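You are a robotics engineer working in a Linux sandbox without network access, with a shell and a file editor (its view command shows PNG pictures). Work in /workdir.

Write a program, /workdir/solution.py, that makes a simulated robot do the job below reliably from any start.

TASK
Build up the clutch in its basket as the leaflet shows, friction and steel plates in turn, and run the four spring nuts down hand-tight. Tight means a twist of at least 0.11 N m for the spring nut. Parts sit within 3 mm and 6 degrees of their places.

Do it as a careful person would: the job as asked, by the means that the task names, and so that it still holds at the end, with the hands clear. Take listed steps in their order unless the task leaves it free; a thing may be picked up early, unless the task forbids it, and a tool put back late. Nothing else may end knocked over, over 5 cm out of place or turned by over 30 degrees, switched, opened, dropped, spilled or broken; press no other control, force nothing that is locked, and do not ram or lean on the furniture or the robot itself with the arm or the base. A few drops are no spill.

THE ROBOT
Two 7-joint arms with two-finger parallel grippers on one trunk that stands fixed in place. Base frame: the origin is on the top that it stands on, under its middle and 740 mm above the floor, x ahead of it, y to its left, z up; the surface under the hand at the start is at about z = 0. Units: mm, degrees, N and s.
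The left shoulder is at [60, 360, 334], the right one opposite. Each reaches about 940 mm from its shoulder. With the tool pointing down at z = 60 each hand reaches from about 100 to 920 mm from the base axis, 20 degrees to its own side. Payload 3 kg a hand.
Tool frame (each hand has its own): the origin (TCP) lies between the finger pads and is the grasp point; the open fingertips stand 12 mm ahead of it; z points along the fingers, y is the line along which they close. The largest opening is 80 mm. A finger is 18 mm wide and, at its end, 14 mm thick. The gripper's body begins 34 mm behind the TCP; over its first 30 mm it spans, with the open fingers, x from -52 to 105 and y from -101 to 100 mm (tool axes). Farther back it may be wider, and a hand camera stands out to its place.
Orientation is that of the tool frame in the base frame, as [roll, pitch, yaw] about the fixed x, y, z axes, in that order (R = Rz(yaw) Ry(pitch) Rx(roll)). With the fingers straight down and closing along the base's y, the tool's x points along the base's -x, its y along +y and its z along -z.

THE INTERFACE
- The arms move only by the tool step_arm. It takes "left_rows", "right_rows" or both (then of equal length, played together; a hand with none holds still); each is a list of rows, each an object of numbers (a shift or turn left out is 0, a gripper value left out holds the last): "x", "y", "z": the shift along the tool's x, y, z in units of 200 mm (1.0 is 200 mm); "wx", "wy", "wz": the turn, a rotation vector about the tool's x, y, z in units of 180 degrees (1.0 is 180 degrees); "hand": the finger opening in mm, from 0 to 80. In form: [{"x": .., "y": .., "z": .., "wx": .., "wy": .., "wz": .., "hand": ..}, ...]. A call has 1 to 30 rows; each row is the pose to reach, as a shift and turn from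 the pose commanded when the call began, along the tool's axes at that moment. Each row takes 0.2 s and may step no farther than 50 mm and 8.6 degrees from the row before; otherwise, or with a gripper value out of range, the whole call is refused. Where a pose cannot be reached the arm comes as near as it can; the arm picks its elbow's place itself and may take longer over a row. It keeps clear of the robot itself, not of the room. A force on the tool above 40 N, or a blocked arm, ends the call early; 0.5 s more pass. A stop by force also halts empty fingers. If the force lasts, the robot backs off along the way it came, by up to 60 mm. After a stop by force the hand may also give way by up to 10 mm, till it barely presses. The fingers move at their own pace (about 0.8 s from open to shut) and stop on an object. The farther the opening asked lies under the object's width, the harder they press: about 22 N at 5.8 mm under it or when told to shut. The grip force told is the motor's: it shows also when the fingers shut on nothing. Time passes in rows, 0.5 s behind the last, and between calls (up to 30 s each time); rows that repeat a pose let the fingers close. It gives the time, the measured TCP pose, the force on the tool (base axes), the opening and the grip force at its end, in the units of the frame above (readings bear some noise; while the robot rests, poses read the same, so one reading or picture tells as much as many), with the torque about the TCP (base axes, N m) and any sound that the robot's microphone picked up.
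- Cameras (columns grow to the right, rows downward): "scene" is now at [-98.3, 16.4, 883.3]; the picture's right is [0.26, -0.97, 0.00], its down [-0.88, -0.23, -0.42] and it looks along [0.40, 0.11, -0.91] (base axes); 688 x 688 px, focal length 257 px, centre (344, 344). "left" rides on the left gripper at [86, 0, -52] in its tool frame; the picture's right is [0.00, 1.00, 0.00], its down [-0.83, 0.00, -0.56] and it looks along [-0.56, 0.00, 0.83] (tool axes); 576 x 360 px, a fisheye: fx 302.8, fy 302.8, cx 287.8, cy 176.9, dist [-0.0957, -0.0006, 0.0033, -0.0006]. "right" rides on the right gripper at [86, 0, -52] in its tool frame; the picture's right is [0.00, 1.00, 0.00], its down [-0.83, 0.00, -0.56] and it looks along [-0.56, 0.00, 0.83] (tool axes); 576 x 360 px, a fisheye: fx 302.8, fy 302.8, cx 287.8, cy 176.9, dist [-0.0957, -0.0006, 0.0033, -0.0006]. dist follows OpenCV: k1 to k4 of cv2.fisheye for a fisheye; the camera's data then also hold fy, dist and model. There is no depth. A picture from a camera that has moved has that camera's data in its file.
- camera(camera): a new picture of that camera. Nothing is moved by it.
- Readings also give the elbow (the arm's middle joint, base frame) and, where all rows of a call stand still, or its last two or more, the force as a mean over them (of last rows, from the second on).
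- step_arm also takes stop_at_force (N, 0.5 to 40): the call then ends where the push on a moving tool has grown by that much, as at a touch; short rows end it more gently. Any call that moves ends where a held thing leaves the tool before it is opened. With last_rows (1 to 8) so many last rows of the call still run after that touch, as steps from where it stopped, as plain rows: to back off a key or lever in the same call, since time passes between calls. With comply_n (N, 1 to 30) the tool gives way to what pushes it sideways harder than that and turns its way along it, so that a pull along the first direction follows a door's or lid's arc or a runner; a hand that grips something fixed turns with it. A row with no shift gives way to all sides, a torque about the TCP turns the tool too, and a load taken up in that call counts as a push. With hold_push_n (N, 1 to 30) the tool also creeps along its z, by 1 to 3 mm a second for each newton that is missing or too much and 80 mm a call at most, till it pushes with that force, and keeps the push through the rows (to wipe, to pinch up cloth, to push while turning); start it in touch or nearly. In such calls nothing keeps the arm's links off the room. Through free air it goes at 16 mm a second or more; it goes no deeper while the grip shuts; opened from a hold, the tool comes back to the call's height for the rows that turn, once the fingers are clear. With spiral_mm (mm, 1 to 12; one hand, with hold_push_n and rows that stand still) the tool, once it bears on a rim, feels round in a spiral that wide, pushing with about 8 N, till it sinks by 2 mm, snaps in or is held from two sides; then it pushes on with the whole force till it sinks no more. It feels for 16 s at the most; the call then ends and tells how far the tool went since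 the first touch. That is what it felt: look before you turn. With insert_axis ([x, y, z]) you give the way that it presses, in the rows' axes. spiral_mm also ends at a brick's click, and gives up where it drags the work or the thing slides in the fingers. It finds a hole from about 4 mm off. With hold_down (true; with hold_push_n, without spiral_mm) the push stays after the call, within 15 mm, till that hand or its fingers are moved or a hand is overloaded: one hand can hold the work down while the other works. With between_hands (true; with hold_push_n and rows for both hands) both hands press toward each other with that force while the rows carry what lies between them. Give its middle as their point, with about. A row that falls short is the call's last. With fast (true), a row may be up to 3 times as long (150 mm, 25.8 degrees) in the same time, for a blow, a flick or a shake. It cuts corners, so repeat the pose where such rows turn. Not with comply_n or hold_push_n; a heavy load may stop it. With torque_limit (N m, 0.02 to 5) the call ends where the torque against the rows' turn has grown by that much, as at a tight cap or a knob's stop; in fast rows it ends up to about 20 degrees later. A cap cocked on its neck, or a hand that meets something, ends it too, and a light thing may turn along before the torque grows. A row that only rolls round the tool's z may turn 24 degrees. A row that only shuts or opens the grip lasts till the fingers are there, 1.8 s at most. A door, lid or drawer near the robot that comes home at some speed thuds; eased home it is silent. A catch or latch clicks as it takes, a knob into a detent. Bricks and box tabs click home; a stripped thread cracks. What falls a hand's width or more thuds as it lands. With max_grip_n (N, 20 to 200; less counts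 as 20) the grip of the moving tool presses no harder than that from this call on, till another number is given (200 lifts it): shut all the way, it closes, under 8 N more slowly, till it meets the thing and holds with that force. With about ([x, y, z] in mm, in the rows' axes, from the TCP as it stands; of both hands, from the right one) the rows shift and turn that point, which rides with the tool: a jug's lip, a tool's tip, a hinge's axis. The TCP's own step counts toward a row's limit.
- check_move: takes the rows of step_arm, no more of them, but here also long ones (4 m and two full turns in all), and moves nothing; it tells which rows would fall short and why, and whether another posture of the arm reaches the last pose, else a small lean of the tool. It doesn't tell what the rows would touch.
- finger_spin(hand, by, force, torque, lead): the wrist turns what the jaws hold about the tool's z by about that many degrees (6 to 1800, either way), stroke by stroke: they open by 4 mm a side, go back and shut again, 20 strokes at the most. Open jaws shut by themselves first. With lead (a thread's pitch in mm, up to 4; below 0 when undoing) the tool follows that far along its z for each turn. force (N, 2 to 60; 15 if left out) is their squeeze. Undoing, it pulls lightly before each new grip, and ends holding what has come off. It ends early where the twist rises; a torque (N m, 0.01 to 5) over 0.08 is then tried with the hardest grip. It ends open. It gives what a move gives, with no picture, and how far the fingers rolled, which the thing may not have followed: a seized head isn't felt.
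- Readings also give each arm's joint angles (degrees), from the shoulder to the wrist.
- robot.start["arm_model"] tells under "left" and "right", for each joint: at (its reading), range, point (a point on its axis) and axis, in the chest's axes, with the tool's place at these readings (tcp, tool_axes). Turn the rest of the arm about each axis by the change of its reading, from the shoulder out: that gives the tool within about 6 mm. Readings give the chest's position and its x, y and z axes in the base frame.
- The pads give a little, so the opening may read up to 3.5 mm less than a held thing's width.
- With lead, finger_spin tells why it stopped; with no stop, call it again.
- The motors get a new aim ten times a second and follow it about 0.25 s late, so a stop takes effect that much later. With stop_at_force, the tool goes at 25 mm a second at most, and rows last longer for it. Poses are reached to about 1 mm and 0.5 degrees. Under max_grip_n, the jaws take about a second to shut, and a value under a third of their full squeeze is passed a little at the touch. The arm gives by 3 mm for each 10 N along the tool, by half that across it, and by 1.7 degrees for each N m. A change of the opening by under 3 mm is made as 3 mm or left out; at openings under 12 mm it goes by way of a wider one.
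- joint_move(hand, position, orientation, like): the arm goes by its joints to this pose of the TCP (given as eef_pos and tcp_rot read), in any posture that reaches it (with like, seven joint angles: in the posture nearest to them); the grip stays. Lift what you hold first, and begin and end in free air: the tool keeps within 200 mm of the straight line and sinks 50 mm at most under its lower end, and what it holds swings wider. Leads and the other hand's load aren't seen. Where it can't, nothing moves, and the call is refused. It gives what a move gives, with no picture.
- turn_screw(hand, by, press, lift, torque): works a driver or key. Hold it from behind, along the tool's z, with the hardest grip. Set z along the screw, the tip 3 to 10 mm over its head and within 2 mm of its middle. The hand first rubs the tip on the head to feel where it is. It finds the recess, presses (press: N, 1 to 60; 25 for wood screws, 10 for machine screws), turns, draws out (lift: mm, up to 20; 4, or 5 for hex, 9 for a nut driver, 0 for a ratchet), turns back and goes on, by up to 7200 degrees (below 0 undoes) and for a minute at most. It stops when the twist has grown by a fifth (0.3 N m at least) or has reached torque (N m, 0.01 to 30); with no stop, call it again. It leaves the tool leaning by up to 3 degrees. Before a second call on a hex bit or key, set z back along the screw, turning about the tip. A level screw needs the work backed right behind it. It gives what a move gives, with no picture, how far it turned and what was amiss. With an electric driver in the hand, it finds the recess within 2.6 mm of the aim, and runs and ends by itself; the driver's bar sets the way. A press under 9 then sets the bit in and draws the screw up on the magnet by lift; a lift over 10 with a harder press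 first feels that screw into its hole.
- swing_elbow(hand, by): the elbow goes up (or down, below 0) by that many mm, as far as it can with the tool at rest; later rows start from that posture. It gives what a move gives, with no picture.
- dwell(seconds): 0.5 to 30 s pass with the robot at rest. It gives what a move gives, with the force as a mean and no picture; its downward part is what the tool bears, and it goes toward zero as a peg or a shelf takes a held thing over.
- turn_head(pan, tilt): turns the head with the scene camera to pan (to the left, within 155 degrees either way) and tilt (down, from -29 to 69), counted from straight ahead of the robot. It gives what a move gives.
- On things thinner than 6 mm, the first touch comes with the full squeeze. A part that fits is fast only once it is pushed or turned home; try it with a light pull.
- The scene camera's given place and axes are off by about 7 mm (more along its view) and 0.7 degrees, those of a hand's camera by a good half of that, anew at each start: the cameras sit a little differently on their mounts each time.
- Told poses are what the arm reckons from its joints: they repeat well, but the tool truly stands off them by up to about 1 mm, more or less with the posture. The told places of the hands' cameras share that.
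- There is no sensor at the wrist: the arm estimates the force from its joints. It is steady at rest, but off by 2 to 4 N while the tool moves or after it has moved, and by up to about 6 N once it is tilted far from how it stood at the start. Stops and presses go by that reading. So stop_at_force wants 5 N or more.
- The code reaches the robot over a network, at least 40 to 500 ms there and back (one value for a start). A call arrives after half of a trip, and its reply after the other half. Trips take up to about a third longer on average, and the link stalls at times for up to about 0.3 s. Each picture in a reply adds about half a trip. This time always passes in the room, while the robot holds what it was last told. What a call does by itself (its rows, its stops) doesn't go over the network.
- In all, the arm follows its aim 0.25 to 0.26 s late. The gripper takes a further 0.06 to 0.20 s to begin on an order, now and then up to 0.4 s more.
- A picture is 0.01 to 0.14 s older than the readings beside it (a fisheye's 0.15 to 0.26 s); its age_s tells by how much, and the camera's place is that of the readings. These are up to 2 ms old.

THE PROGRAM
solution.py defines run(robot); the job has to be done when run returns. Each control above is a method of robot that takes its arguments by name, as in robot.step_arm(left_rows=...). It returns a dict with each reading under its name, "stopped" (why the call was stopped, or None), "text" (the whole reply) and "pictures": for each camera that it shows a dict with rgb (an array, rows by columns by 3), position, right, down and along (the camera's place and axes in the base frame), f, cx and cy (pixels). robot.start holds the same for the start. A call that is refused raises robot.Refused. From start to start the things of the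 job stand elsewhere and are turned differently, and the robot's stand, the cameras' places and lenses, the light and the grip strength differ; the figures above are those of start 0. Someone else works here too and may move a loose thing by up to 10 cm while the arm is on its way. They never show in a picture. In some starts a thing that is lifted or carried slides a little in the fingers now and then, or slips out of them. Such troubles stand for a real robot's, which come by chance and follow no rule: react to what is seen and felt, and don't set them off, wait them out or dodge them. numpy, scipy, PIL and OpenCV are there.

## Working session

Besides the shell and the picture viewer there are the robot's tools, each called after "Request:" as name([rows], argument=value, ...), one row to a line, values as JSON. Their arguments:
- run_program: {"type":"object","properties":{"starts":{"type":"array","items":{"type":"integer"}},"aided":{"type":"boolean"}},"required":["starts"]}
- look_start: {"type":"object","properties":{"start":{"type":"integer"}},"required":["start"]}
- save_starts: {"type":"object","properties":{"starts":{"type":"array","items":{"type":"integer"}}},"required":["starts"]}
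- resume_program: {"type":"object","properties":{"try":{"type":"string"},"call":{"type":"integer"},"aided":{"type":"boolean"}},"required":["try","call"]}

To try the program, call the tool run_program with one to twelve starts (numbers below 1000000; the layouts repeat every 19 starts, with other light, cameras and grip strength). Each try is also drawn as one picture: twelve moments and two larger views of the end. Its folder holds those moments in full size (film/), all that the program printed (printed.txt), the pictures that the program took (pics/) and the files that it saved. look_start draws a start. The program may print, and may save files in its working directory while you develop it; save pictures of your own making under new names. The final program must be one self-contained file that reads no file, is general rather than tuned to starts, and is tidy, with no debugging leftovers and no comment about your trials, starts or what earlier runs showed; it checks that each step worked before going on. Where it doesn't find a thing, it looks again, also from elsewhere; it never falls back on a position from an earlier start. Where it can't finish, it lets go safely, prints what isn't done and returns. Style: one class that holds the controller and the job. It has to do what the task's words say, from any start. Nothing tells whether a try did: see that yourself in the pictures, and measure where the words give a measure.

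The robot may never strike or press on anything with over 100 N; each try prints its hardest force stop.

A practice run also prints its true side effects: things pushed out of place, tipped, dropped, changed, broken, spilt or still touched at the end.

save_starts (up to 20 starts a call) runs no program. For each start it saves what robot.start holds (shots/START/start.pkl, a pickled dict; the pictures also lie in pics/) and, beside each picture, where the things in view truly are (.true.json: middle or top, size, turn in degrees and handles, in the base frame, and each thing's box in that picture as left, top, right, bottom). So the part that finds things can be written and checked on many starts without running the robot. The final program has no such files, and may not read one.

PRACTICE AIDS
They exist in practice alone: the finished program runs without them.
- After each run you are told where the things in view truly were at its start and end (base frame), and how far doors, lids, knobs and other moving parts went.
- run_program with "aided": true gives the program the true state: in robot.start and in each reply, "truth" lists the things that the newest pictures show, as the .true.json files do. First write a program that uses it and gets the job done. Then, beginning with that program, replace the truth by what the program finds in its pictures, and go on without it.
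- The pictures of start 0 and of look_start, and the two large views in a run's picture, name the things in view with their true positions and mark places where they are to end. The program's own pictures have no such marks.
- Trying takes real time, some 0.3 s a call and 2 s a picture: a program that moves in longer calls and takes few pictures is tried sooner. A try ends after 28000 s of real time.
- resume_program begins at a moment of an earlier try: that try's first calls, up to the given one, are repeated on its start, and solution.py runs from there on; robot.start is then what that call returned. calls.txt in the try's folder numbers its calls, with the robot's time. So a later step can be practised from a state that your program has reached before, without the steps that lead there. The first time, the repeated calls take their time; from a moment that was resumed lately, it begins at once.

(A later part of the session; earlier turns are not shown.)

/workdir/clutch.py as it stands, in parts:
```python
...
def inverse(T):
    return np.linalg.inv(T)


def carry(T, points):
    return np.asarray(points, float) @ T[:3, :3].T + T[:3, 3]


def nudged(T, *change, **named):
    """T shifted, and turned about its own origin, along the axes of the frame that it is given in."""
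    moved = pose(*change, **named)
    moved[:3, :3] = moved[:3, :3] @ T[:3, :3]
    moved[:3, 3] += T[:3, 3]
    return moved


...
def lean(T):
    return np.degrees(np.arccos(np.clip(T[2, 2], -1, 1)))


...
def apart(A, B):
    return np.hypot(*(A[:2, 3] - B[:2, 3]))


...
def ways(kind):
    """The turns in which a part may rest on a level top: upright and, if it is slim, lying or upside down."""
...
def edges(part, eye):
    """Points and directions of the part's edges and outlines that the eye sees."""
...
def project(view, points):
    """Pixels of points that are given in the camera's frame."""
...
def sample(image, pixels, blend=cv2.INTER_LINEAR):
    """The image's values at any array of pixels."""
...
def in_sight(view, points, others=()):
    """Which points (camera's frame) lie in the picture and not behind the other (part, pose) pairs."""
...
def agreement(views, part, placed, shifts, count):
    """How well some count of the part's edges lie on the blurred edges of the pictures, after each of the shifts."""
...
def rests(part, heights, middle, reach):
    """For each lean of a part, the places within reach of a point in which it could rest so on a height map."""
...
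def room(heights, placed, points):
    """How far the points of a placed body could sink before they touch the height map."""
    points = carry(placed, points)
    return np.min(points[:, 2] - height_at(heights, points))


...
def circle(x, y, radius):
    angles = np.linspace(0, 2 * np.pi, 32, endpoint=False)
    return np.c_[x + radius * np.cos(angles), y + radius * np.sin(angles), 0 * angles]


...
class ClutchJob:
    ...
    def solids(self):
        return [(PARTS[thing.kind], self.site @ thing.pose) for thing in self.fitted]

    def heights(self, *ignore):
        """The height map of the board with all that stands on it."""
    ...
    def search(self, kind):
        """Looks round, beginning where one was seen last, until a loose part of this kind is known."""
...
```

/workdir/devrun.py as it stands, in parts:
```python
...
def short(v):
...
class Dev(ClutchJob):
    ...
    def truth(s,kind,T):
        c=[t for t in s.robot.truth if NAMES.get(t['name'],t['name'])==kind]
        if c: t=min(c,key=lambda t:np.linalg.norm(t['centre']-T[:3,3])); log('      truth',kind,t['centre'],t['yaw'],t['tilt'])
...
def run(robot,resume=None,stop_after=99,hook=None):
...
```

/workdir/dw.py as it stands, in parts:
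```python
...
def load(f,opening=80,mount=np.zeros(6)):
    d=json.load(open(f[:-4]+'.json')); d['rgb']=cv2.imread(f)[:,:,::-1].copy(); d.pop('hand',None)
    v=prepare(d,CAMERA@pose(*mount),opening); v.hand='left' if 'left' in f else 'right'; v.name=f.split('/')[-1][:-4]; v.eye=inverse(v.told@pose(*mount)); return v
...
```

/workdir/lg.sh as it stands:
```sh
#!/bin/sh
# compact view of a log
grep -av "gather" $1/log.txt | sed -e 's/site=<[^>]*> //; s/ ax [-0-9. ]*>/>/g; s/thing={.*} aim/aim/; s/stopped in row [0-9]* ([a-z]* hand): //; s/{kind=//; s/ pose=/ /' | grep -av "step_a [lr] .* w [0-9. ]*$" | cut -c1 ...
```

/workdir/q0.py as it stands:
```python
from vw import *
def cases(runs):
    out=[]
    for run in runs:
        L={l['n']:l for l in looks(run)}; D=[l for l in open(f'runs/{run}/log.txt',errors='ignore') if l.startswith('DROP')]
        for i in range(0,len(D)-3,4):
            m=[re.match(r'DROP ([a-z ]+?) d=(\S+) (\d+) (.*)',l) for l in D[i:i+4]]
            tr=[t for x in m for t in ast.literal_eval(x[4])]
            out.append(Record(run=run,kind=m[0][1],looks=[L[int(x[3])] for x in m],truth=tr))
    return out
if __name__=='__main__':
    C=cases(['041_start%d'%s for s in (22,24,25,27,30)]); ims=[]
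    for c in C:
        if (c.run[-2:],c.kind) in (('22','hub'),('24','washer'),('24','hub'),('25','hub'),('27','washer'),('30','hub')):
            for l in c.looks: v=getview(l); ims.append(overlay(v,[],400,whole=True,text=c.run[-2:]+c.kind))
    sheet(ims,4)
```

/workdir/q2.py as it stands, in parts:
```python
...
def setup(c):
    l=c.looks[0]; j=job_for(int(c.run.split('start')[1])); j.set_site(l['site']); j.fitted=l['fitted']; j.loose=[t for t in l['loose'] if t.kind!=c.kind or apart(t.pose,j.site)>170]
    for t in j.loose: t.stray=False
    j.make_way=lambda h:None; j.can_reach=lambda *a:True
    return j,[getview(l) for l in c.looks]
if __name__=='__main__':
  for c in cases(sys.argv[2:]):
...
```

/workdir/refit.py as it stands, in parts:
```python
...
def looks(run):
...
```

```bash
cd /workdir; sh lg.sh runs/045_start96 230 | grep -av "^DROP\|   new\|truth" | sed -n '/FORCED/,$p' | head -70; echo; sh lg.sh runs/045_start97 230 | grep -av "^DROP\|   new" | sed -n '/FORCED/,$p' | head -40
```

```text
FORCED washer d=83
   insert right -> False
SEEK washer 0.53 <319.02 13.68 13.67 yaw 1.3 lean 13.1> [] WRONG
   find_stray washer -> False
   sight view60 moved [ 0.1 -0.5 -2.   0.1 -0.4 -0. ] <282.87 129.53 42.70 yaw 0.1 lean 0.4> [0.13] site 282.9 129.8 0.0 0.0
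   sits  -> False
   perched  -> None
   sight view62 moved [-0.2 -0.6 -1.6 -0.  -0.2  0. ] <282.71 129.24 43.12 yaw 0.0 lean 0.2> [0.11] site 282.5 129.9 -0.2 0.0
   sits  -> False
   perched  -> None
   sight view64 moved [ 0.3 -0.3 -1.4  0.3  0.1  0. ] <282.77 129.55 43.31 yaw 0.1 lean 0.3> [0.09] site 282.7 129.8 0.0 0.2
   sits  -> False
   perched  -> None
   find_stray washer -> False
== step 1 washer call 64 t 143 cpu 18
   plan  -> None
   plan  -> {pose=<319.1 13.6 28.5 yaw 150.8 tilt 20.0> held=<2.8 -0.0 11.0 yaw 151.5 tilt 20.0> pitch=-20 offset=[0, 0] cost=11.05 width=38.00 hand=right aim=stand goal=<379.0 50.2 24.4 yaw 180.0 tilt 20.0>}
   gone view67 washer <318.10 14.16 17.23 yaw 0.8 lean 0.1> share=0.43 stray=False range=203.35}
   pick  -> False
== step 1 washer call 67 t 148 cpu 19
   plan  -> None
   plan  -> {pose=<319.7 11.5 23.7 yaw -29.7 tilt 18.0> held=<-3.1 -0.0 12.9 yaw -28.8 tilt 18.1> pitch=18 offset=[0, 0] cost=38.60 width=38.00 hand=right aim=stand goal=<379.0 10.2 24.2 yaw -0.0 tilt 18.0>}
   seen view74 washer <319.62 12.93 10.70 yaw 1.2 lean 0.3> share=0.30 stray=False range=146.35}
   lower right -> -0.29
   measure_hold  -> <-2.0 0.0 10.9 yaw -32.7 tilt 19.2>
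   pick  -> True
   lower right -> 0.31
   seen view84 washer <377.89 10.74 9.72 yaw -0.6 lean 0.1> range=147.15 stray=False share=0.40}
== step 1 washer call 84 t 176 cpu 21
   plan  -> None
   plan  -> None
   plan  -> None
   plan  -> {pose=<356.3 -104.0 25.6 yaw 74.8 tilt 18.0> held=<-2.8 0.0 12.0 yaw 74.3 tilt 17.9> pitch=18 offset=[0, 0] cost=7.20 width=26.00 hand=right aim=stand goal=<378.6 -68.9 25.7 yaw 60.0 tilt 18.0>}
   plan_clearing  -> {pose=<356.3 -104.0 25.6 yaw 74.8 tilt 18.0> held=<-2.8 0.0 12.0 yaw 74.3 tilt 17.9> pitch=18 offset=[0, 0] cost=7.20 width=26.00 hand=right aim=stand goal=<378.6 -68.9 25.7 yaw 60.0 tilt 18.0>}
   seen view87 bearing <355.72 -105.13 13.13 yaw 0.2 lean 0.1> share=0.42 stray=False range=145.27}
   lower right -> 0.59
   measure_hold  -> <-4.2 -0.9 13.1 yaw 77.3 tilt 17.8>
   pick  -> True
   lower right -> 0.41
   seen view97 bearing <379.30 -69.06 12.99 yaw -1.6 lean 0.2> range=145.61 stray=False share=0.39}
== step 1 washer call 97 t 197 cpu 24
   plan  -> None
   plan  -> None
   plan  -> {pose=<379.6 -68.1 25.3 yaw 73.4 tilt 18.0> held=<-2.79 0.00 11.98 yaw 74.3 lean 161.9> pitch=18 offset=[0, 0] cost=7.21 width=26.00 hand=right aim=stand goal=<378.7 -108.9 25.7 yaw 60.0 tilt 18.0>}
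   plan_clearing  -> {pose=<379.6 -68.1 25.3 yaw 73.4 tilt 18.0> held=<-2.79 0.00 11.98 yaw 74.3 lean 161.9> pitch=18 offset=[0, 0] cost=7.21 width=26.00 hand=right aim=stand goal=<378.7 -108.9 25.7 yaw 60.0 tilt 18.0>}
   seen view100 bearing <379.33 -69.11 12.86 yaw -0.0 lean 0.1> range=145.38 stray=False share=0.47}
   lower right -> 0.07
   measure_hold  -> <-3.2 -0.8 12.9 yaw 74.1 tilt 17.6>
   pick  -> True
   lower right -> -0.09
   seen view110 bearing <378.85 -110.62 13.13 yaw -0.2 lean 0.0> range=145.42 stray=False share=0.39}
== step 1 washer call 110 t 215 cpu 27
   plan  -> None
   plan  -> None
   plan  -> None
   plan  -> None
   plan  -> {pose=<379.1 -109.6 25.4 yaw 74.8 tilt 18.0> held=<-2.8 0.0 12.0 yaw 74.3 tilt 18.0> pitch=18 offset=[0, 0] cost=7.20 width=26.00 hand=right aim=stand goal=<378.6 -68.9 25.7 yaw 60.0 tilt 18.0>}
   plan_clearing  -> {pose=<379.1 -109.6 25.4 yaw 74.8 tilt 18.0> held=<-2.8 0.0 12.0 yaw 74.3 tilt 18.0> pitch=18 offset=[0, 0] cost=7.20 width=26.00 hand=right aim=stand goal=<378.6 -68.9 25.7 yaw 60.0 tilt 18.0>}
   seen view113 bearing <378.78 -110.67 13.09 yaw 0.4 lean 0.1> range=145.53 stray=False share=0.46}
   lower right -> -0.37
   measure_hold  -> <-3.2 -1.1 12.6 yaw 75.9 tilt 17.5>
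   pick  -> True
   lower right -> 0.51
   seen view123 bearing <379.04 -70.11 13.01 yaw -0.4 lean 0.1> range=145.40 stray=False share=0.41}
== step 1 washer call 123 t 234 cpu 30
   plan  -> None
   plan  -> None
   plan  -> {pose=<379.3 -69.1 25.3 yaw 74.6 tilt 18.0> held=<-2.8 -0.0 12.0 yaw 74.3 tilt 18.0> pitch=18 offset=[0, 0] cost=7.21 width=26.00 hand=right aim=stand goal=<378.7 -108.9 25.7 yaw 60.0 tilt 18.0>}
   plan_clearing  -> {pose=<379.3 -69.1 25.3 yaw 74.6 tilt 18.0> held=<-2.8 -0.0 12.0 yaw 74.3 tilt 18.0> pitch=18 offset=[0, 0] cost=7.21 width=26.00 hand=right aim=stand goal=<378.7 -108.9 25.7 yaw 60.0 tilt 18.0>}
   seen view126 bearing <378.68 -69.87 13.07 yaw -0.2 lean 0.1> range=145.29 stray=False share=0.48}

FORCED washer d=79
   insert right -> False
SEEK washer 0.64 <328.71 28.01 14.95 yaw 2.4 lean 14.0> [([329.0, 29.0, 15.0], 111.0, 166)] RIGHT
   find_stray washer -> True
== step 1 washer call 58 t 136 cpu 19
   plan  -> {pose=<328.7 29.6 26.2 yaw 107.2 tilt 6.7> held=<2.79 0.00 11.07 yaw 105.9 lean 160.0> pitch=-20 offset=[0, 0] cost=14.46 width=38.00 hand=right aim=stand goal=<378.5 48.6 24.4 yaw 180.0 tilt 20.0>}
   seen view61 washer <328.54 29.90 13.26 yaw 2.3 lean 15.4> range=0 stray=True share=0.40}
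      truth washer [329.0, 29.0, 15.0] 111.0 166
   lower right -> -0.21
   measure_hold  -> <3.23 -0.04 10.06 yaw 106.6 lean 161.2>
   pick  -> True
   lower right -> -0.35
   seen view71 washer <378.91 46.94 9.87 yaw 0.7 lean 0.1> range=145.18 stray=False share=0.53}
      truth washer [380.0, 48.0, 11.0] -177.0 180
== step 1 washer call 71 t 163 cpu 20
   plan  -> None
   plan  -> None
   plan  -> None
   plan  -> None
   #72 check {'right hand would fall short': 'row 8, 9 (row 8: joint 2, 7 at its end (1 is at the shoulder); short by 17.0 mm and 59.0 degrees; another posture of the arm reaches the last pose)'}
   park right [   3.   38.   45.  122.  -16.   46. -123.]
   #75 t176 joint_ r [449.8, -450.2, 349.9] F [0.1, 0.7, -0.5] M [-0.22, 0.22, -0.01] w 51.8 0.2   
   plan  -> {pose=<313.1 -63.6 32.3 yaw 90.2 tilt 18.0> held=<-3.45 0.00 14.00 yaw 90.0 lean 161.9> pitch=18 offset=[0, 0] cost=7.23 width=16.00 hand=right aim=stand goal=<378.8 208.6 32.4 yaw -0.0 tilt 18.0>}
   plan_clearing  -> {pose=<313.1 -63.6 32.3 yaw 90.2 tilt 18.0> held=<-3.45 0.00 14.00 yaw 90.0 lean 161.9> pitch=18 offset=[0, 0] cost=7.23 width=16.00 hand=right aim=stand goal=<378.8 208.6 32.4 yaw -0.0 tilt 18.0>}
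   seen view78 pin <313.46 -64.84 18.11 yaw 0.1 lean 0.1> share=0.52 stray=False range=161.49}
      truth pin [313.0, -64.0, 18.0] 62.0 0
   lower right -> 0.00
   measure_hold  -> <-3.95 -0.09 14.75 yaw 91.1 lean 161.8>
   pick  -> True
   lower right -> 0.51
   seen view88 pin <378.76 208.22 17.90 yaw -1.0 lean 0.1> range=160.74 stray=False share=0.45}
      truth pin [378.0, 209.0, 18.0] -28.0 0
== step 1 washer call 88 t 199 cpu 24
   plan  -> None
   plan  -> None
   plan  -> None
   plan  -> None
   plan  -> None
   plan_clearing  -> None
GIVE UP washer no washer can be taken
```

```bash
cd /workdir; cat > q5.py <<'E'
import glob,re,os
tot=0
for d in sorted(glob.glob('runs/0[2-4]*_start*')):
    f=d+'/log.txt'
    if not os.path.exists(f) or d[5:8] not in('025','026','027','040','042','045'): continue
    L=open(f,errors='ignore').read().split('\n'); step='';forced=False;pick=''
    n=sum('pick  -> True' in l for l in L); tot+=n
    for i,l in enumerate(L):
        if l.startswith('== step'): step=l; forced=False
        if l.startswith('FORCED'): forced=True
        if '  plan  -> {' in l: pick=re.search(r'pose=<(\S+ \S+ \S+)',l)[1]+' '+re.search(r'aim=\w+',l)[0]
        if ('left the' in l or 'leaves' in l or 'slip' in l or 'thud' in l) and '#' in l and not forced: print(d[5:],step[3:25],'from',pick,'|',re.sub(r'F \[.*?\] M \[.*?\]','',l)[:200])
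print(tot)
E
python3 q5.py
```

```text
025_start21 step 16 nut call 354 t from 116.5 -216.2 22.1 aim=stand |    #371 t1036 step_a r [221.8, -134.6, 47.2]  w 0.0 21.0  stopped in row 6 (right hand): the held thing left the tool; the commanded pose is now the measured one 
025_start25 step 2 hub call 53 t 1 from 232.3 310.0 46.7 aim=fit |    #62 t137 step_a r [264.6, 223.9, 133.7]  w 11.6 0.0  stopped in row 4 (right hand): the held thing left the tool; the commanded pose is now the measured one 
025_start26 step 17 nut call 444 t from 129.0 -241.0 24.0 aim=lay |    #473 t1366 step_a r [232.3, -98.5, 63.1]  w 0.0 15.4  stopped in row 10 (right hand): the held thing left the tool; the commanded pose is now the measured one 
025_start28 step 12 spring call 26 from 185.7 -84.0 17.5 aim=stand |    #273 t534 step_a r [221.0, -48.6, 44.6]  w 0.0 15.2  stopped in row 7 (right hand): the held thing left the tool; the commanded pose is now the measured one 
025_start28 step 16 nut call 420 t from 434.4 -108.8 28.4 aim=fit |    #428 t1116 step_a r [433.9, -108.7, 40.2]  w 0.0 16.4  stopped in row 2 (right hand): the held thing left the tool; the commanded pose is now the measured one 
025_start29 step 11 spring call 25 from 134.4 -192.0 29.3 aim=stand |    #273 t504 step_a r [194.5, -126.0, 66.0]  w 0.0 30.5  stopped in row 4 (right hand): the held thing left the tool; the commanded pose is now the measured one 
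025_start30 step 11 spring call 25 from 179.1 -175.3 19.3 aim=lay |    #275 t592 step_a l [255.4, -169.2, 48.4]  w 0.0 33.4  stopped in row 8 (left hand): the held thing left the tool; the commanded pose is now the measured one 
027_start33 step 1 washer call 33  from 340.4 4.6 26.0 aim=fit |    #44 t107 step_a r [339.7, 3.8, 56.1]  w 2.2 0.1  stopped in row 3 (right hand): the held thing left the tool; the commanded pose is now the measured one 
027_start33 step 12 spring call 28 from 109.9 -108.1 26.0 aim=fit |    #292 t577 step_a l [110.2, -107.4, 57.0]  w 0.0 14.6  stopped in row 3 (left hand): the held thing left the tool; the commanded pose is now the measured one 
027_start35 step 13 lifter call 31 from 260.8 -5.1 21.9 aim=fit |    #324 t623 step_a r [272.0, 48.1, 108.6]  w 4.7 0.0  stopped in row 6 (right hand): the held thing left the tool; the commanded pose is now the measured one 
027_start48 step 14 nut call 332 t from 214.0 -127.1 30.4 aim=stand |    #341 t571 step_a r [378.2, -106.0, 50.0]  w 0.0 18.9  stopped in row 7 (right hand): the held thing left the tool; the commanded pose is now the measured one 
040_start61 step 12 spring call 23 from 436.6 50.9 26.5 aim=stand |    #252 t519 step_a l [399.8, -26.7, 52.1]  w 0.0 16.0  stopped in row 16 (left hand): the held thing left the tool; the commanded pose is now the measured one 
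040_start61 step 17 nut call 496 t from 80.7 -236.8 21.5 aim=stand |    #505 t1489 step_a r [207.4, -82.6, 80.0]  w 0.0 15.8  stopped in row 8 (right hand): the held thing left the tool; the commanded pose is now the measured one 
040_start71 step 8 pressure plate  from 286.1 523.7 26.5 aim=fit |    #163 t318 step_a l [353.4, 279.0, 104.8]  w 0.0 29.4  stopped in row 10 (left hand): the held thing left the tool; the commanded pose is now the measured one 
040_start72 step 15 nut call 317 t from 319.8 -278.3 30.3 aim=stand |    #326 t909 step_a r [411.7, -206.4, 52.5]  w 0.0 29.6  stopped in row 8 (right hand): the held thing left the tool; the commanded pose is now the measured one 
040_start72 step 16 nut call 374 t from 379.6 -30.1 28.0 aim=fit |    #383 t1334 step_a r [358.6, 19.3, 78.7]  w 0.0 26.3  stopped in row 3 (right hand): the held thing left the tool; the commanded pose is now the measured one 
040_start72 step 16 nut call 392 t from 373.8 -13.6 28.5 aim=fit |    #401 t1361 step_a r [316.5, 88.8, 130.9]  w 0.0 29.2  stopped in row 7 (right hand): the held thing left the tool; the commanded pose is now the measured one 
040_start75 step 8 pressure plate  from 220.0 504.0 29.9 aim=stand |    #197 t414 step_a l [277.4, 330.5, 49.4]  w 0.0 18.0  stopped in row 7 (left hand): the held thing left the tool; the commanded pose is now the measured one 
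040_start75 step 12 spring call 35 from 387.4 53.2 26.6 aim=stand |    #364 t730 step_a r [390.6, 35.9, 55.2]  w 0.0 18.1  stopped in row 7 (right hand): the held thing left the tool; the commanded pose is now the measured one 
042_start64 step 15 nut call 386 t from 381.7 -110.6 28.2 aim=fit |    #399 t1191 step_a r [312.8, 18.3, 100.1]  w 0.0 17.9  stopped in row 6 (right hand): the held thing left the tool; the commanded pose is now the measured one 
045_start100 step 2 hub call 54 t 1 from 307.3 289.6 47.2 aim=fit |    #63 t138 step_a r [292.5, 185.7, 135.6]  w 0.0 5.3  stopped in row 5 (right hand): the held thing left the tool; the commanded pose is now the measured one 
045_start100 step 12 spring call 34 from 293.5 17.2 28.4 aim=lay |    #359 t707 step_a l [427.5, 54.6, 46.9]  w 0.0 21.9  stopped in row 17 (left hand): the held thing left the tool; the commanded pose is now the measured one 
045_start103 step 2 hub call 54 t 1 from 239.2 279.0 47.1 aim=fit |    #62 t128 step_a r [239.4, 279.6, 80.5]  w 0.0 23.9  stopped in row 3 (right hand): the held thing left the tool; the commanded pose is now the measured one 
045_start103 step 14 nut call 461 t from 202.6 -218.6 28.3 aim=stand |    #473 t892 step_a l [430.3, -189.6, 49.6]  w 0.0 26.1  stopped in row 11 (left hand): the held thing left the tool; the commanded pose is now the measured one 
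045_start103 step 16 nut call 577 t from 379.4 -29.8 25.8 aim=stand |    #590 t1518 step_a l [414.3, -41.5, 48.3]  w 0.0 26.4  stopped in row 13 (left hand): the held thing left the tool; the commanded pose is now the measured one 
045_start105 step 8 pressure plate  from 268.0 536.0 28.5 aim=stand |    #166 t327 step_a l [304.8, 479.6, 55.0]  w 0.0 26.7  stopped in row 3 (left hand): the held thing left the tool; the commanded pose is now the measured one 
045_start106 step 18 bearing call 6 from 299.5 85.7 83.8 aim=fit |    #684 t2238 step_a l [300.7, 84.9, 113.4]  w 0.0 29.7  stopped in row 3 (left hand): the held thing left the tool; the commanded pose is now the measured one 
045_start106 step 18 bearing call 6 from 303.1 84.6 83.3 aim=fit |    #708 t2308 step_a r [301.6, 86.0, 113.9]  w 0.0 29.3  stopped in row 3 (right hand): the held thing left the tool; the commanded pose is now the measured one 
045_start98 step 8 pressure plate  from 314.5 330.2 26.1 aim=fit |    #176 t380 step_a r [313.1, 329.7, 56.6]  w 0.0 32.9  stopped in row 3 (right hand): the held thing left the tool; the commanded pose is now the measured one 
045_start98 step 14 nut call 386 t from 431.0 -109.3 28.0 aim=fit |    #395 t895 step_a r [407.9, -21.1, 84.0]  w 0.0 32.9  stopped in row 4 (right hand): the held thing left the tool; the commanded pose is now the measured one 
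045_start98 step 19 pin call 770 t from 267.3 85.1 83.6 aim=lay |    #786 t2635 step_a r [267.0, 85.7, 113.5]  w 0.0 31.3  stopped in row 3 (right hand): the held thing left the tool; the commanded pose is now the measured one 
1484
```

```bash
cd /workdir; f(){ sh lg.sh runs/045_start$1 ${4:-210} | grep -av "^DROP\|truth\|spin \[\|lower right\|lower left\|joint_\|   park" | sed -n "/$2/,/$3/p" | sed 's/held=<[^>]*> //'; }; f 102 "== step 16" "GIVE" | head -60
```

```text
== step 16 nut call 553 t 1484 cpu 93
   plan  -> None
   plan  -> {pose=<174.0 -278.2 30.7 yaw 44.5 tilt 52.0> pitch=52 offset=[0, 0] cost=21.37 width=16.00 hand=right aim=stand goal=<383.9 -107.4 31.0 yaw 60.0 tilt 52.0
   seen view556 nut <171.96 -280.40 16.32 yaw 0.2 lean 0.1> share=0.56 stray=False range=160.62}
   measure_hold  -> <-12.58 -0.34 12.97 yaw 30.0 lean 128.6>
   pick  -> True
   #563 t1503 step_a r [383.9, -107.2, 31.4] F [0.1, 0.4, 0.4] M [-0.25, 0.12, 0.04] w 14.8 34.9  FORCE 
   seen view566 nut <382.73 -110.51 16.51 yaw -1.7 lean 0.1> range=159.73 stray=False share=0.59}
== step 16 nut call 566 t 1506 cpu 95
   plan  -> None
   plan  -> {pose=<382.7 -110.5 28.5 yaw 73.3 tilt 0.0> pitch=0 offset=[0, 0] cost=9.74 width=16.00 hand=right aim=fit goal=<213.4 148.7 114.1 yaw 135.2 tilt 0.1>}
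   seen view569 nut <382.41 -109.61 16.24 yaw 0.1 lean 0.2> range=138.33 stray=False share=0.78}
   measure_hold  -> <-0.3 0.5 11.8 yaw 73.5 tilt 0.4>
   pick  -> True
   has_slid  -> False
   sight view577 moved [-0.2  0.1  0.2 -0.2 -0.5 -0. ] <212.29 148.40 117.83 yaw 61.6 lean 0.3> [0.48] site 232.0 129.9 0.3 0.3 hub -0.4 -0.0 -1.6 lifter -0.6 0.8 -1.7
   insert right -> True
   tighten right -> True
   sight view597 moved [-1.2 -0.2 -0.7  0.3 -1.1 -0.1] <212.45 148.42 101.44 yaw -1.4 lean 1.2> [0.54] site 231.7 130.0 0.2 0.2 hub -0.2 0.0 -1.2 lifter -0.9 0.5 -0.0
   sits  -> True
== step 17 nut call 597 t 1750 cpu 97
   plan  -> None
   #598 check {'right hand would fall short': 'row 1, 2, 3, 4, 5 (row 1: the arm would meet the other arm; short by 65.0 mm and 5.0 degrees; another posture of the arm reaches the last pose)'}
   #601 check {'right hand would fall short': 'row 6, 7, 8, 9, 10 (row 6: the arm would meet the other arm; short by 66.0 mm and 8.0 degrees; another posture of the arm reaches the last pose)'}
   plan  -> None
   plan_clearing  -> None
GIVE UP nut no nut can be taken
```

```bash
cd /workdir; f(){ sh lg.sh runs/045_start$1 ${4:-210} | grep -av "^DROP\|truth\|spin \[\|lower right\|lower left\|joint_\|   park" | sed -n "/$2/,/$3/p" | sed 's/held=<[^>]*> //'; }; f 107 "FORCED nut" "GIVE" | head -70
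```

```text
FORCED nut d=65
   insert right -> False
   find_stray nut -> False
   perched  -> None
   perched  -> None
   perched  -> None
   find_stray nut -> False
== step 14 nut call 417 t 918 cpu 71
   plan  -> None
   plan  -> {pose=<315.3 -198.7 28.2 yaw 15.7 tilt 0.0> pitch=0 offset=[0, 0] cost=32.91 width=16.00 hand=right aim=fit goal=<300.7 148.9 114.1 yaw 134.6 tilt 0.1>}
   seen view420 nut <315.74 -199.16 16.28 yaw 0.3 lean 0.3> share=0.70 stray=False range=146.87}
   measure_hold  -> <-0.1 0.1 12.3 yaw 15.2 tilt 0.8>
   pick  -> True
   has_slid  -> False
   sight view428 moved [-0.9  0.5  0.7  0.1 -0.2 -0. ] <299.17 149.79 116.80 yaw 119.3 lean 0.7> [0.41] site 282.4 130.1 0.4 -0.3 hub 0.1 0.3 -0.1 lifter -0.0 1.1 -0.2
   insert right -> True
   tighten right -> True
   sight view448 moved [ 0.1 -0.1  0.1 -0.6  0.4  0. ] <301.02 148.48 102.18 yaw -0.4 lean 0.7> [0.39] site 282.3 130.7 0.7 -0.4 hub 0.1 0.3 -0.0 lifter -0.4 0.7 -1.2
   sits  -> True
== step 15 nut call 448 t 1158 cpu 75
   plan  -> None
   plan  -> {pose=<146.1 -103.5 21.6 yaw 90.5 tilt 18.0> pitch=18 offset=[0, 0] cost=7.41 width=16.00 hand=right aim=stand goal=<376.3 -29.4 30.7 yaw 90.0 tilt 18.0>}
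   seen view451 nut <145.71 -103.05 7.31 yaw 0.4 lean 0.3> share=0.49 stray=False range=155.24}
   measure_hold  -> <-3.44 0.76 14.46 yaw 90.8 lean 160.9>
   pick  -> True
   seen view461 nut <375.69 -30.75 16.26 yaw 1.0 lean 0.3> range=154.23 stray=False share=0.56}
== step 15 nut call 461 t 1183 cpu 78
   plan  -> None
   plan  -> {pose=<375.7 -30.8 28.2 yaw 76.0 tilt 0.0> pitch=0 offset=[0, 0] cost=4.97 width=16.00 hand=right aim=fit goal=<263.8 112.8 114.1 yaw 134.6 tilt 0.3>}
   seen view464 nut <375.61 -30.87 16.20 yaw -0.7 lean 0.2> range=146.14 stray=False share=0.68}
   measure_hold  -> <-0.4 0.7 12.3 yaw 77.0 tilt 0.7>
   pick  -> True
   has_slid  -> False
   sight view472 moved [ 0.2  0.4  0.3 -0.2  0.1 -0. ] <262.93 112.90 116.81 yaw 58.0 lean 0.2> [0.41] site 282.3 130.3 0.5 -0.4 hub -0.1 0.2 -0.6 lifter -0.3 0.8 -1.1
   #473 t1204 step_a r [264.4, 112.3, 120.8] F [1.6, -2.7, 1.6] M [0.1, 0.14, 0.02] w 14.8 42.0  FORCE 
   insert right -> True
   tighten right -> True
   sight view492 moved [-0.   0.4  0.4 -0.5 -1.7 -0. ] <263.54 112.78 102.49 yaw -1.0 lean 1.7> [0.50] site 282.3 130.4 0.6 -0.4 hub -0.1 0.2 -1.1 lifter -0.3 1.0 -1.6
   sits  -> True
== step 16 nut call 492 t 1419 cpu 82
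   plan  -> None
   plan  -> {pose=<130.2 -163.1 19.2 yaw -120.0 tilt 0.0> pitch=0 offset=[0, 0] cost=14.01 width=16.00 hand=left aim=stand goal=<376.3 -30.4 28.5 yaw -90.0 tilt 0.0>}
   seen view498 nut <129.73 -162.94 7.28 yaw -0.1 lean 0.3> share=0.59 stray=False range=148.49}
   measure_hold  -> <0.1 -0.6 12.9 yaw -119.9 tilt 0.8>
   pick  -> True
   #505 t1453 step_a l [376.5, -30.8, 28.5] F [-1.5, 0.2, 2.0] M [0.0, -0.22, 0.17] w 14.8 42.0  FORCE 
   seen view508 nut <375.65 -30.12 16.18 yaw -0.4 lean 0.2> range=148.47 stray=False share=0.72}
== step 16 nut call 508 t 1456 cpu 83
   plan  -> None
   plan  -> {pose=<375.6 -30.1 28.2 yaw 74.6 tilt 0.0> pitch=0 offset=[0, 0] cost=4.94 width=16.00 hand=right aim=fit goal=<264.3 149.4 114.1 yaw 134.6 tilt 0.2>}
   seen view513 nut <376.34 -30.51 16.18 yaw -1.0 lean 0.3> range=146.48 stray=False share=0.70}
   measure_hold  -> <-0.2 0.7 12.3 yaw 75.8 tilt 0.7>
   pick  -> True
   has_slid  -> False
   sight view521 moved [ 0.1  0.5  0.5 -0.4  0.2  0. ] <263.58 149.73 116.81 yaw 58.9 lean 0.7> [0.35] site 282.0 130.3 0.3 -0.4 hub -0.0 0.1 -1.4 lifter -0.3 0.9 -1.6
   insert right -> True
   tighten right -> True
   sight view541 moved [-0.2  1.  -0.8  0.7 -0.6 -0. ] <264.02 150.30 101.33 yaw -1.7 lean 0.9> [0.53] site 282.1 130.6 0.3 -0.4 hub -0.1 0.1 -1.6 lifter -0.3 0.9 -1.4
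   sits  -> True
== step 17 nut call 541 t 1703 cpu 86
   plan  -> None
   #542 check {'right hand would fall short': 'row 1, 2, 3, 4 (row 1: the arm would meet the other arm; short by 49.0 mm and 0.0 degrees; another posture of the arm reaches the last pose)'}
   #545 check {'right hand would fall short': 'row 6, 7, 8, 9, 10, 11 (row 6: the arm would meet the other arm; short by 45.0 mm and 6.0 degrees; another posture of the arm reaches the last pose)'}
   #546 check {'right hand would fall short': 'row 6, 7, 8, 9 (row 6: the arm would meet the other arm; short by 45.0 mm and 5.0 degrees; another posture of the arm reaches the last pose)'}
   #547 check {'right hand would fall short': 'row 6, 7, 8, 9, 10, 11 (row 6: the arm would meet the other arm; short by 45.0 mm and 7.0 degrees; another posture of the arm reaches the last pose)'}
   plan  -> None
   plan_clearing  -> None
GIVE UP nut no nut can be taken
```

```bash
cd /workdir; python3 - <<'E'
from devrun import *
for f in ('045_start102/job_597','045_start107/job_541'):
    d=pickle.load(open('runs/%s.pkl'%f,'rb'))
    for t in d['loose']: print(f,short(t))
E
grep -a "new view.*nut\|gone view.*nut" runs/045_start102/log.txt | cut -c1-170; echo; grep -a "new view.*nut\|gone view.*nut" runs/045_start107/log.txt | cut -c1-170
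```

```text
045_start102/job_597 {kind=bearing pose=<293.08 -121.68 13.25 yaw -0.5 lean 0.2 ax -0.00 -0.00> share=0.45 stray=False range=190.78}
045_start102/job_597 {kind=pin pose=<220.95 -67.11 17.84 yaw -0.3 lean 0.2 ax 0.00 -0.00> share=0.70 stray=False range=126.18}
045_start102/job_597 {kind=nut pose=<101.26 218.96 7.94 yaw 56.2 lean 90.0 ax 0.56 0.83> share=0.39 stray=False range=299.59}
045_start107/job_541 {kind=bearing pose=<370.94 -112.56 12.39 yaw 0.5 lean 0.5 ax -0.01 0.00> share=0.65 stray=False range=145.92}
045_start107/job_541 {kind=pin pose=<335.90 -63.56 18.33 yaw 0.2 lean 0.3 ax 0.00 -0.01> share=0.54 stray=False range=114.38}
045_start107/job_541 {kind=nut pose=<158.51 250.90 7.88 yaw 44.1 lean 90.1 ax 0.72 0.70> share=0.47 stray=False range=339.92}
   new view4 {kind=nut pose=<186.68 -102.47 16.45 yaw 0.0 lean 0.0 ax -0.00 0.00> share=0.76 stray=False range=309.85}
   new view4 {kind=nut pose=<129.34 -243.95 7.49 yaw -0.2 lean 0.1 ax 0.00 0.00> share=0.68 stray=False range=320.40}
   new view4 {kind=nut pose=<99.42 -171.91 7.46 yaw 0.2 lean 0.0 ax 0.00 -0.00> share=0.69 stray=False range=345.10}
   new view4 {kind=nut pose=<172.60 -280.36 16.39 yaw 0.1 lean 0.1 ax -0.00 0.00> share=0.70 stray=False range=291.73}
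   new view241 {kind=nut pose=<101.26 218.96 7.94 yaw 56.2 lean 90.0 ax 0.56 0.83> share=0.39 stray=False range=299.59}
   gone view284 {kind=nut pose=<129.34 -243.95 7.49 yaw -0.2 lean 0.1 ax 0.00 0.00> share=0.68 stray=False range=320.40}

   new view4 {kind=nut pose=<235.82 -84.43 16.45 yaw -0.1 lean 0.0 ax 0.00 -0.00> share=0.75 stray=False range=308.13}
   new view4 {kind=nut pose=<130.65 -161.93 7.46 yaw 0.2 lean 0.0 ax 0.00 -0.00> share=0.73 stray=False range=335.30}
   new view4 {kind=nut pose=<146.51 -102.85 7.45 yaw 0.2 lean 0.0 ax 0.00 -0.00> share=0.71 stray=False range=344.56}
   new view4 {kind=nut pose=<315.97 -198.76 16.39 yaw -0.0 lean 0.1 ax 0.00 -0.00> share=0.69 stray=False range=254.76}
   new view345 {kind=nut pose=<158.51 250.90 7.88 yaw 44.1 lean 90.1 ax 0.72 0.70> share=0.47 stray=False range=339.92}
```

```bash
cd /workdir; f(){ sh lg.sh runs/045_start$1 ${4:-230} | grep -av "^DROP\|spin \[\|joint_\|   park\|^SEEK\|sight\|perched\|  sits" | sed -n "/$2/,/$3/p" | sed 's/held=<[^>]*> //; s/ goal=.*//; s/ cpu.*//'; }; for s in 104 105 106; do echo "-- $s"; f $s "FORCED bearing" "GIVE" | head -26; done
```

```text
-- 104
FORCED bearing d=35
   insert right -> False
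   find_stray bearing -> True
== step 18 bearing call 594 t 2147
   plan  -> {pose=<298.1 90.4 83.9 yaw 91.8 tilt 1.8> pitch=0 offset=[0, 0] cost=22.89 width=26.00 hand=right aim=fit
   seen view600 bearing <297.91 89.95 70.23 yaw 1.8 lean 2.1> range=0 stray=True share=0.43}
      truth bearing [297.0, 90.0, 71.0] -82.0 0
   #602 t2180 step_a r [298.8, 90.0, 93.8] F [-1.8, 0.5, 4.8] M [0.02, -0.06, 0.08] w 39.3 0.2  FORCE 
   lower right -> 10.01
   pick  -> False
== step 18 bearing call 604 t 2182
   find_stray bearing -> True
   plan  -> {pose=<298.0 90.7 83.8 yaw -88.5 tilt 1.0> pitch=0 offset=[0, 0] cost=41.73 width=26.00 hand=left aim=fit
   seen view618 bearing <297.71 90.58 70.07 yaw 1.5 lean 1.1> range=0 stray=True share=0.51}
      truth bearing [297.0, 90.0, 71.0] -82.0 0
   #620 t2236 step_a l [297.5, 90.6, 93.4] F [0.6, 0.7, 2.6] M [-0.29, 0.13, 0.17] w 38.3 0.0  FORCE 
   lower left -> 9.63
   pick  -> False
== step 18 bearing call 622 t 2237
   find_stray bearing -> True
   plan  -> {pose=<300.5 86.5 83.7 yaw 121.6 tilt 0.6> pitch=0 offset=[5, 0] cost=48.32 width=26.00 hand=right aim=fit
   seen view638 bearing <297.82 90.57 69.85 yaw 1.6 lean 1.8> range=0 stray=True share=0.35}
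      truth bearing [297.0, 90.0, 71.0] -82.0 0
   #640 t2302 step_a r [300.4, 86.8, 90.9] F [-1.1, 0.2, 4.5] M [-0.05, 0.01, 0.05] w 39.3 0.0  FORCE 
   lower right -> 6.66
   pick  -> False
-- 105
FORCED bearing d=57
   insert right -> False
   find_stray bearing -> True
== step 18 bearing call 705 t 1958
   plan  -> {pose=<298.6 79.5 89.5 yaw 103.3 tilt 17.8> pitch=0 offset=[5, 0] cost=38.46 width=26.00 hand=right aim=fit
   seen view711 bearing <298.68 81.42 72.75 yaw -2.6 lean 17.3> range=0 stray=True share=0.35}
      truth bearing [298.0, 81.0, 74.0] -103.0 164
   pick  -> False
== step 18 bearing call 711 t 1987
   plan  -> {pose=<301.0 77.9 88.9 yaw 118.0 tilt 17.3> pitch=0 offset=[7.50, 0] cost=90.84 width=26.00 hand=right aim=fit
   seen view714 bearing <298.42 81.60 72.42 yaw -2.5 lean 16.3> range=0 stray=True share=0.34}
      truth bearing [298.0, 81.0, 74.0] -103.0 164
   lower right -> 0.45
   measure_hold  -> <-8.8 -0.1 14.7 yaw 120.2 tilt 0.2>
   pick  -> True
   has_slid  -> False
      truth bearing [282.0, 130.0, 115.0] -130.0 180
   #724 t2005 step_a r [281.2, 121.0, 122.9] F [0.4, -0.1, 0.6] M [0.2, -0.08, 0.18] w 24.5 34.3  FORCE 
   lower right -> 12.11
   #725 t2007 step_a r [280.8, 121.4, 122.9] F [0.3, 0.4, 0.6] M [0.16, -0.09, 0.1] w 24.5 34.3  FORCE 
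   lower right -> 12.11
   #726 t2024 step_a r [282.5, 119.9, 122.4] F [1.6, 0.5, 9.5] M [-0.04, -0.23, 0.01] w 24.5 34.2   {'the right tool went since the first touch': [1.6, -1.1, -0.1]}
   has_slid  -> False
      truth bearing [279.0, 128.0, 114.0] -129.0 179
   #729 t2027 step_a r [279.7, 120.3, 122.8] F [0.0, 0.9, 0.9] M [-0.05, -0.41, -0.01] w 24.5 34.4  FORCE 
   lower right -> 11.54
-- 106
FORCED bearing d=62
   insert left -> False
   find_stray bearing -> True
== step 18 bearing call 617 t 2024
   plan  -> {pose=<297.5 89.8 84.4 yaw 104.6 tilt 1.9> pitch=0 offset=[0, 0] cost=24.52 width=26.00 hand=right aim=fit
   seen view623 bearing <297.38 90.11 69.75 yaw -0.4 lean 1.6> range=0 stray=True share=0.40}
      truth bearing [298.0, 90.0, 71.0] -84.0 180
   #625 t2058 step_a r [298.2, 90.9, 92.6] F [1.4, -0.3, 2.5] M [0.09, 0.1, 0.03] w 39.5 0.0  FORCE 
   lower right -> 8.38
   pick  -> False
== step 18 bearing call 627 t 2060
   find_stray bearing -> True
   plan  -> {pose=<297.4 89.9 83.4 yaw -89.0 tilt 0.7> pitch=0 offset=[0, 0] cost=40.50 width=26.00 hand=left aim=fit
   seen view641 bearing <297.91 89.64 70.26 yaw 1.0 lean 0.6> range=0 stray=True share=0.47}
      truth bearing [298.0, 90.0, 71.0] -84.0 180
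   #643 t2114 step_a l [298.1, 89.5, 93.1] F [-0.8, -0.8, -0.2] M [0.06, -0.12, 0.21] w 38.8 0.0  FORCE 
   lower left -> 9.68
   pick  -> False
== step 18 bearing call 645 t 2116
   find_stray bearing -> True
   plan  -> {pose=<297.6 89.7 84.3 yaw 90.6 tilt 2.3> pitch=0 offset=[0, 0] cost=63.87 width=26.00 hand=right aim=fit
   seen view661 bearing <297.47 89.73 69.91 yaw 0.6 lean 0.7> range=0 stray=True share=0.41}
      truth bearing [298.0, 90.0, 71.0] -84.0 180
   #663 t2181 step_a r [298.3, 90.2, 93.1] F [1.4, -0.1, 1.5] M [0.11, 0.21, 0.25] w 39.5 0.1  FORCE 
   lower right -> 9.58
   pick  -> False
```

```bash
cd /workdir; f(){ sh lg.sh runs/045_start$1 ${4:-230} | grep -av "^DROP\|spin \[\|joint_\|   park\|^SEEK\|sight\|perched\|  sits" | sed -n "/$2/,/$3/p" | sed 's/held=<[^>]*> //; s/ goal=.*//; s/ cpu.*//'; }; for s in 98 107; do echo "-- $s"; f $s "FORCED pin" "GIVE" | head -34; done; echo -- 103;  f 103 "FORCED nut" "step 15" | head -20; echo -- 106;  f 106 "FORCED nut d=35" "GIVE" | head -24
```

```text
-- 98
FORCED pin d=48
   insert right -> False
   find_stray pin -> True
== step 19 pin call 658 t 2211
   plan  -> {pose=<297.4 89.8 86.2 yaw 90.3 tilt 4.9> pitch=0 offset=[5, 0] cost=37.04 width=16.00 hand=right aim=fit
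   seen view661 pin <297.24 95.39 75.09 yaw 0.3 lean 3.2> range=0 stray=True share=0.49}
      truth pin [298.0, 96.0, 75.0] -23.0 2
   lower right -> 0.50
   measure_hold  -> <-5.2 0.7 13.2 yaw 89.9 tilt 0.5>
   pick  -> True
   has_slid  -> True
      truth pin [281.0, 132.0, 118.0] -23.0 2
   #671 t2244 step_a r [281.7, 125.6, 122.4] F [0.5, 1.0, 1.0] M [-0.08, 0.31, -0.25] w 14.5 42.9  FORCE 
   lower right -> 6.38
   #672 t2246 step_a r [282.0, 125.5, 122.4] F [0.6, 0.8, 0.5] M [-0.05, 0.1, -0.39] w 14.5 43.0  FORCE 
   lower right -> 6.38
   #673 t2264 step_a r [282.6, 127.9, 122.0] F [-1.8, -0.2, 6.3] M [-0.04, 0.2, -0.24] w 14.5 42.9   {'the right tool went since the first touch': [0.2, 2.4, -0.3]}
   has_slid  -> False
      truth pin [281.0, 131.0, 119.0] -23.0 1
   #676 t2269 step_a r [281.7, 124.9, 122.5] F [0.1, 0.9, 1.6] M [-0.05, 0.2, -0.39] w 14.5 42.8  FORCE 
   lower right -> 5.97
   #677 t2271 step_a r [282.2, 125.2, 122.5] F [1.0, 0.2, 1.8] M [-0.04, 0.26, -0.22] w 14.5 42.5  FORCE 
   lower right -> 5.97
   #678 t2288 step_a r [280.1, 128.1, 122.7] F [7.1, -6.4, 8.9] M [-0.2, -0.09, -0.38] w 14.6 42.9   {'the right tool went since the first touch': [-2.1, 2.7, 0.1]}
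   has_slid  -> False
      truth pin [278.0, 132.0, 119.0] -22.0 1
   #681 t2293 step_a r [280.6, 126.4, 122.5] F [2.1, -0.5, 1.3] M [0.2, 0.33, -0.12] w 14.5 42.7  FORCE 
   lower right -> 6.02
   #682 t2296 step_a r [280.5, 126.3, 122.5] F [3.1, 0.6, 1.3] M [0.02, 0.25, -0.18] w 14.5 43.1  FORCE 
   lower right -> 6.02
   #683 t2313 step_a r [282.4, 127.0, 122.5] F [-5.2, 0.8, 5.2] M [-0.11, 0.23, -0.29] w 14.5 42.5   {'the right tool went since the first touch': [1.8, 0.5, 0.0]}
   insert right -> False
   lower right -> 0.90
   gone view690 pin <297.96 97.38 73.42 yaw 0.6 lean 2.0> range=0 stray=False}
-- 107
FORCED pin d=64
   insert right -> False
   find_stray pin -> True
== step 19 pin call 583 t 1779
   plan  -> {pose=<291.3 83.3 81.3 yaw -91.3 tilt 51.5> pitch=47 offset=[0, 0] cost=56.83 width=16.00 hand=left aim=stand
   seen view589 pin <291.19 91.38 73.96 yaw 112.6 lean 95.4> range=0 stray=True share=0.36}
      truth pin [292.0, 91.0, 74.0] 179.0 90
   #591 t1815 step_a l [291.6, 77.6, 91.7] F [-3.6, 0.6, 0.6] M [-0.14, -0.31, -0.09] w 28.9 0.0  FORCE 
   lower left -> 10.39
   pick  -> False
== step 19 pin call 593 t 1816
   find_stray pin -> True
   plan  -> {pose=<288.8 83.5 81.3 yaw -90.3 tilt 51.4> pitch=47 offset=[0, 0] cost=97.88 width=16.00 hand=left aim=stand
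   seen view609 pin <288.18 91.65 73.56 yaw 111.8 lean 95.2> range=0 stray=True share=0.35}
      truth pin [289.0, 91.0, 74.0] 180.0 90
   #611 t1884 step_a l [288.5, 79.0, 90.8] F [-3.6, 0.2, 1.2] M [-0.18, -0.32, -0.02] w 28.9 0.0  FORCE 
   lower left -> 9.50
   pick  -> False
== step 19 pin call 613 t 1886
   find_stray pin -> True
   plan  -> {pose=<287.3 83.5 81.3 yaw -90.2 tilt 51.7> pitch=47 offset=[0, 0] cost=138.55 width=16.00 hand=left aim=stand
   seen view629 pin <286.99 91.63 73.43 yaw 113.4 lean 95.7> range=0 stray=True share=0.30}
      truth pin [287.0, 91.0, 74.0] 180.0 90
   #631 t1954 step_a l [287.0, 78.2, 89.4] F [-3.4, -0.5, 2.7] M [-0.44, -0.23, 0.05] w 28.9 0.1  FORCE 
   lower left -> 8.08
   pick  -> False
== step 19 pin call 633 t 1956
   find_stray pin -> True
   plan  -> {pose=<288.2 83.6 81.3 yaw -91.1 tilt 51.5> pitch=47 offset=[0, 0] cost=176.83 width=16.00 hand=left aim=stand
   seen view649 pin <288.19 91.47 73.88 yaw -173.3 lean 94.9> range=0 stray=True share=0.37}
      truth pin [289.0, 91.0, 74.0] 180.0 90
   #651 t2023 step_a l [288.2, 78.7, 90.5] F [-3.4, 0.3, 0.9] M [-0.2, -0.2, 0.09] w 28.9 0.3  FORCE 
   lower left -> 9.21
   pick  -> False
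-- 103
FORCED nut d=40
   insert right -> False
   find_stray nut -> True
== step 14 nut call 449 t 834
   #453 check {'right hand would fall short': "row 5, 6, 7, 8 (row 5: the arm would meet the robot's body; short by 36.0 mm and 79.0 degrees; another posture of the arm reaches the last pose)"}
   #454 check {'right hand would fall short': "row 5, 6, 7, 8 (row 5: the arm would meet the robot's body; short by 36.0 mm and 78.0 degrees; another posture of the arm reaches the last pose)"}
   plan  -> {pose=<320.7 125.3 84.5 yaw -0.0 tilt 0.2> pitch=0 offset=[-5, 0] cost=56.80 width=16.00 hand=right aim=fit
   seen view457 nut <315.67 124.98 72.74 yaw -0.0 lean 0.3> range=0 stray=True share=0.41}
      truth nut [317.0, 125.0, 74.0] -122.0 0
   #459 t861 step_a r [320.6, 125.2, 107.6] F [0.5, 0.1, 0.5] M [-0.14, 0.01, 0.04] w 29.1 0.0  FORCE 
   lower right -> 22.83
   pick  -> False
== step 14 nut call 461 t 863
   plan  -> None
   plan  -> {pose=<202.6 -218.6 28.3 yaw -104.8 tilt 0.0> pitch=0 offset=[0, 0] cost=14.03 width=16.00 hand=left aim=stand
   seen view467 nut <202.93 -219.43 16.32 yaw 0.9 lean 0.1> share=0.66 stray=False range=142.65}
      truth nut [317.0, 125.0, 74.0] -122.0 0
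   lower left -> -0.11
   measure_hold  -> <-0.3 -0.7 12.3 yaw -105.8 tilt 0.2>
   pick  -> True
-- 106
FORCED nut d=35
   insert right -> False
   find_stray nut -> True
== step 16 nut call 557 t 1688
   plan  -> {pose=<295.8 118.1 119.3 yaw 105.3 tilt 14.4> pitch=0 offset=[0, 0] cost=16.02 width=16.00 hand=right aim=fit
   seen view560 nut <293.82 119.94 106.40 yaw -1.4 lean 13.7> range=0 stray=True share=0.48}
      truth nut [295.0, 120.0, 107.0] 4.0 15
   #562 t1708 step_a r [295.8, 117.7, 119.0] F [1.6, -2.3, 3.7] M [0.4, 0.13, 0.08] w 28.9 0.0  FORCE 
   lower right -> -0.38
   measure_hold  -> <0.4 0.4 12.6 yaw 105.0 tilt 0.8>
   pick  -> True
   has_slid  -> False
      truth nut [263.0, 148.0, 117.0] 33.0 4
   lower right -> 1.96
   insert right -> True
   lower right -> 0.10
   lower right -> -0.20
   lower right -> -0.20
   lower right -> -0.50
   lower right -> 0.10
   lower right -> -0.20
   tighten right -> True
      truth nut [264.0, 149.0, 102.0] -35.0 0
== step 17 nut call 588 t 1956
```

```bash
cd /workdir; cat > q6.py <<'E'
from q2 import *
MAN={('96','washer'):(319,13.7,14),('101','nut'):(322,62,35),('104','nut'):(260.5,85,74),('106','spring'):(374,81,21)}
def allcases():
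    C=cases(['041_start%d'%s for s in range(20,32)]+['045_start%d'%s for s in range(96,108)])
    out=[];seen=set()
    for c in C:
        s=c.run.split('start')[1]
        if not c.truth and (s,c.kind) in MAN: c.truth=[(MAN[s,c.kind],0,0)]
        key=(s,c.kind,tuple(np.round(np.array(c.truth[-1][0])/6)) if c.truth else len(c.looks[0]['fitted']))
        if key in seen: continue
        seen.add(key); c.s=s; out.append(c)
    return out
def cands(views, kind, poses, others):
    part, offers, starts, found = PARTS[kind], [], [], []
    for view in views:
        news = np.ones(view.valid.shape, np.float32)
        for other, T in others:
            points = carry(view.eye @ T, edges(other, inverse(view.eye @ T)[:3, 3])[0])
            for pixel in project(view, points[in_sight(view, points, [(o, view.eye @ U) for o, U in others])]):
                cv2.circle(news, np.rint(pixel).astype(int), 2, 0.3, -1)
        view.news=news
        view.blurred = cv2.GaussianBlur(view.grain * news[..., None], (0, 0), 1.5)
    for turn, places in poses:
        scores = agreement(views, part, turn, places, 50)
        offers += [(scores[i], nudged(turn, *places[i])) for i in np.argsort(-scores)[:40]]
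    for sc, T in sorted(offers, key=lambda offer: -offer[0]):
        if len(starts) < 40 and all(apart(T, other) > 5 or T[:3, 2] @ other[:3, 2] < 0.95 for _,other in starts):
            starts.append((sc,T))
    for sc,T in starts:
        T = max((T @ way for way in ways(kind) if lean(way) < 1),
                key=lambda T: agreement(views, part, T, np.zeros((1, 3)), 200)[0]); T0=T
        for reach in (6, 3):
            x, shares = fit([(view, part, lambda x, eye=view.eye: eye @ nudged(T, *x),
                              [(other, view.eye @ U) for other, U in others]) for view in views], SEEK_SPREAD, reach)
            T = nudged(T, *x)
        vis=[];nw=[]
        for view in views:
            p=carry(view.eye@T,edges(part,inverse(view.eye@T)[:3,3])[0]); s=in_sight(view,p,[(other, view.eye @ U) for other, U in others]); vis.append(s.mean()); nw.append(np.mean(sample(view.news,project(view,p[s]))>0.65) if s.any() else 0)
        found.append(Record(sc=sc,T0=T0,T=T,shares=shares,vis=np.array(vis),nw=np.array(nw),agree=agreement(views,part,T,np.zeros((1,3)),200)[0]))
    return found
if __name__=='__main__':
  for i,c in enumerate(allcases()):
    if i%2!=int(sys.argv[1]) or c.kind=='hub' and i%3: continue
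    j,views=setup(c); f='v/cand_%s_%d.pkl'%(c.run,c.looks[0]['n']); part=PARTS[c.kind]; H=j.heights()
    R=cands(views,c.kind,rests(part,H,j.site[:3,3],95+1.2*part.radius),j.solids())
    for r in R: r.room=room(H,r.T,part.faces)
    pickle.dump((c.s,c.kind,c.truth,R),open(f,'wb'))
E
rm -f v/cand_*; (python3 q6.py 0 & python3 q6.py 1; wait) 2>&1 | tail; ls v/cand_* | wc -l
```

```text
57
```

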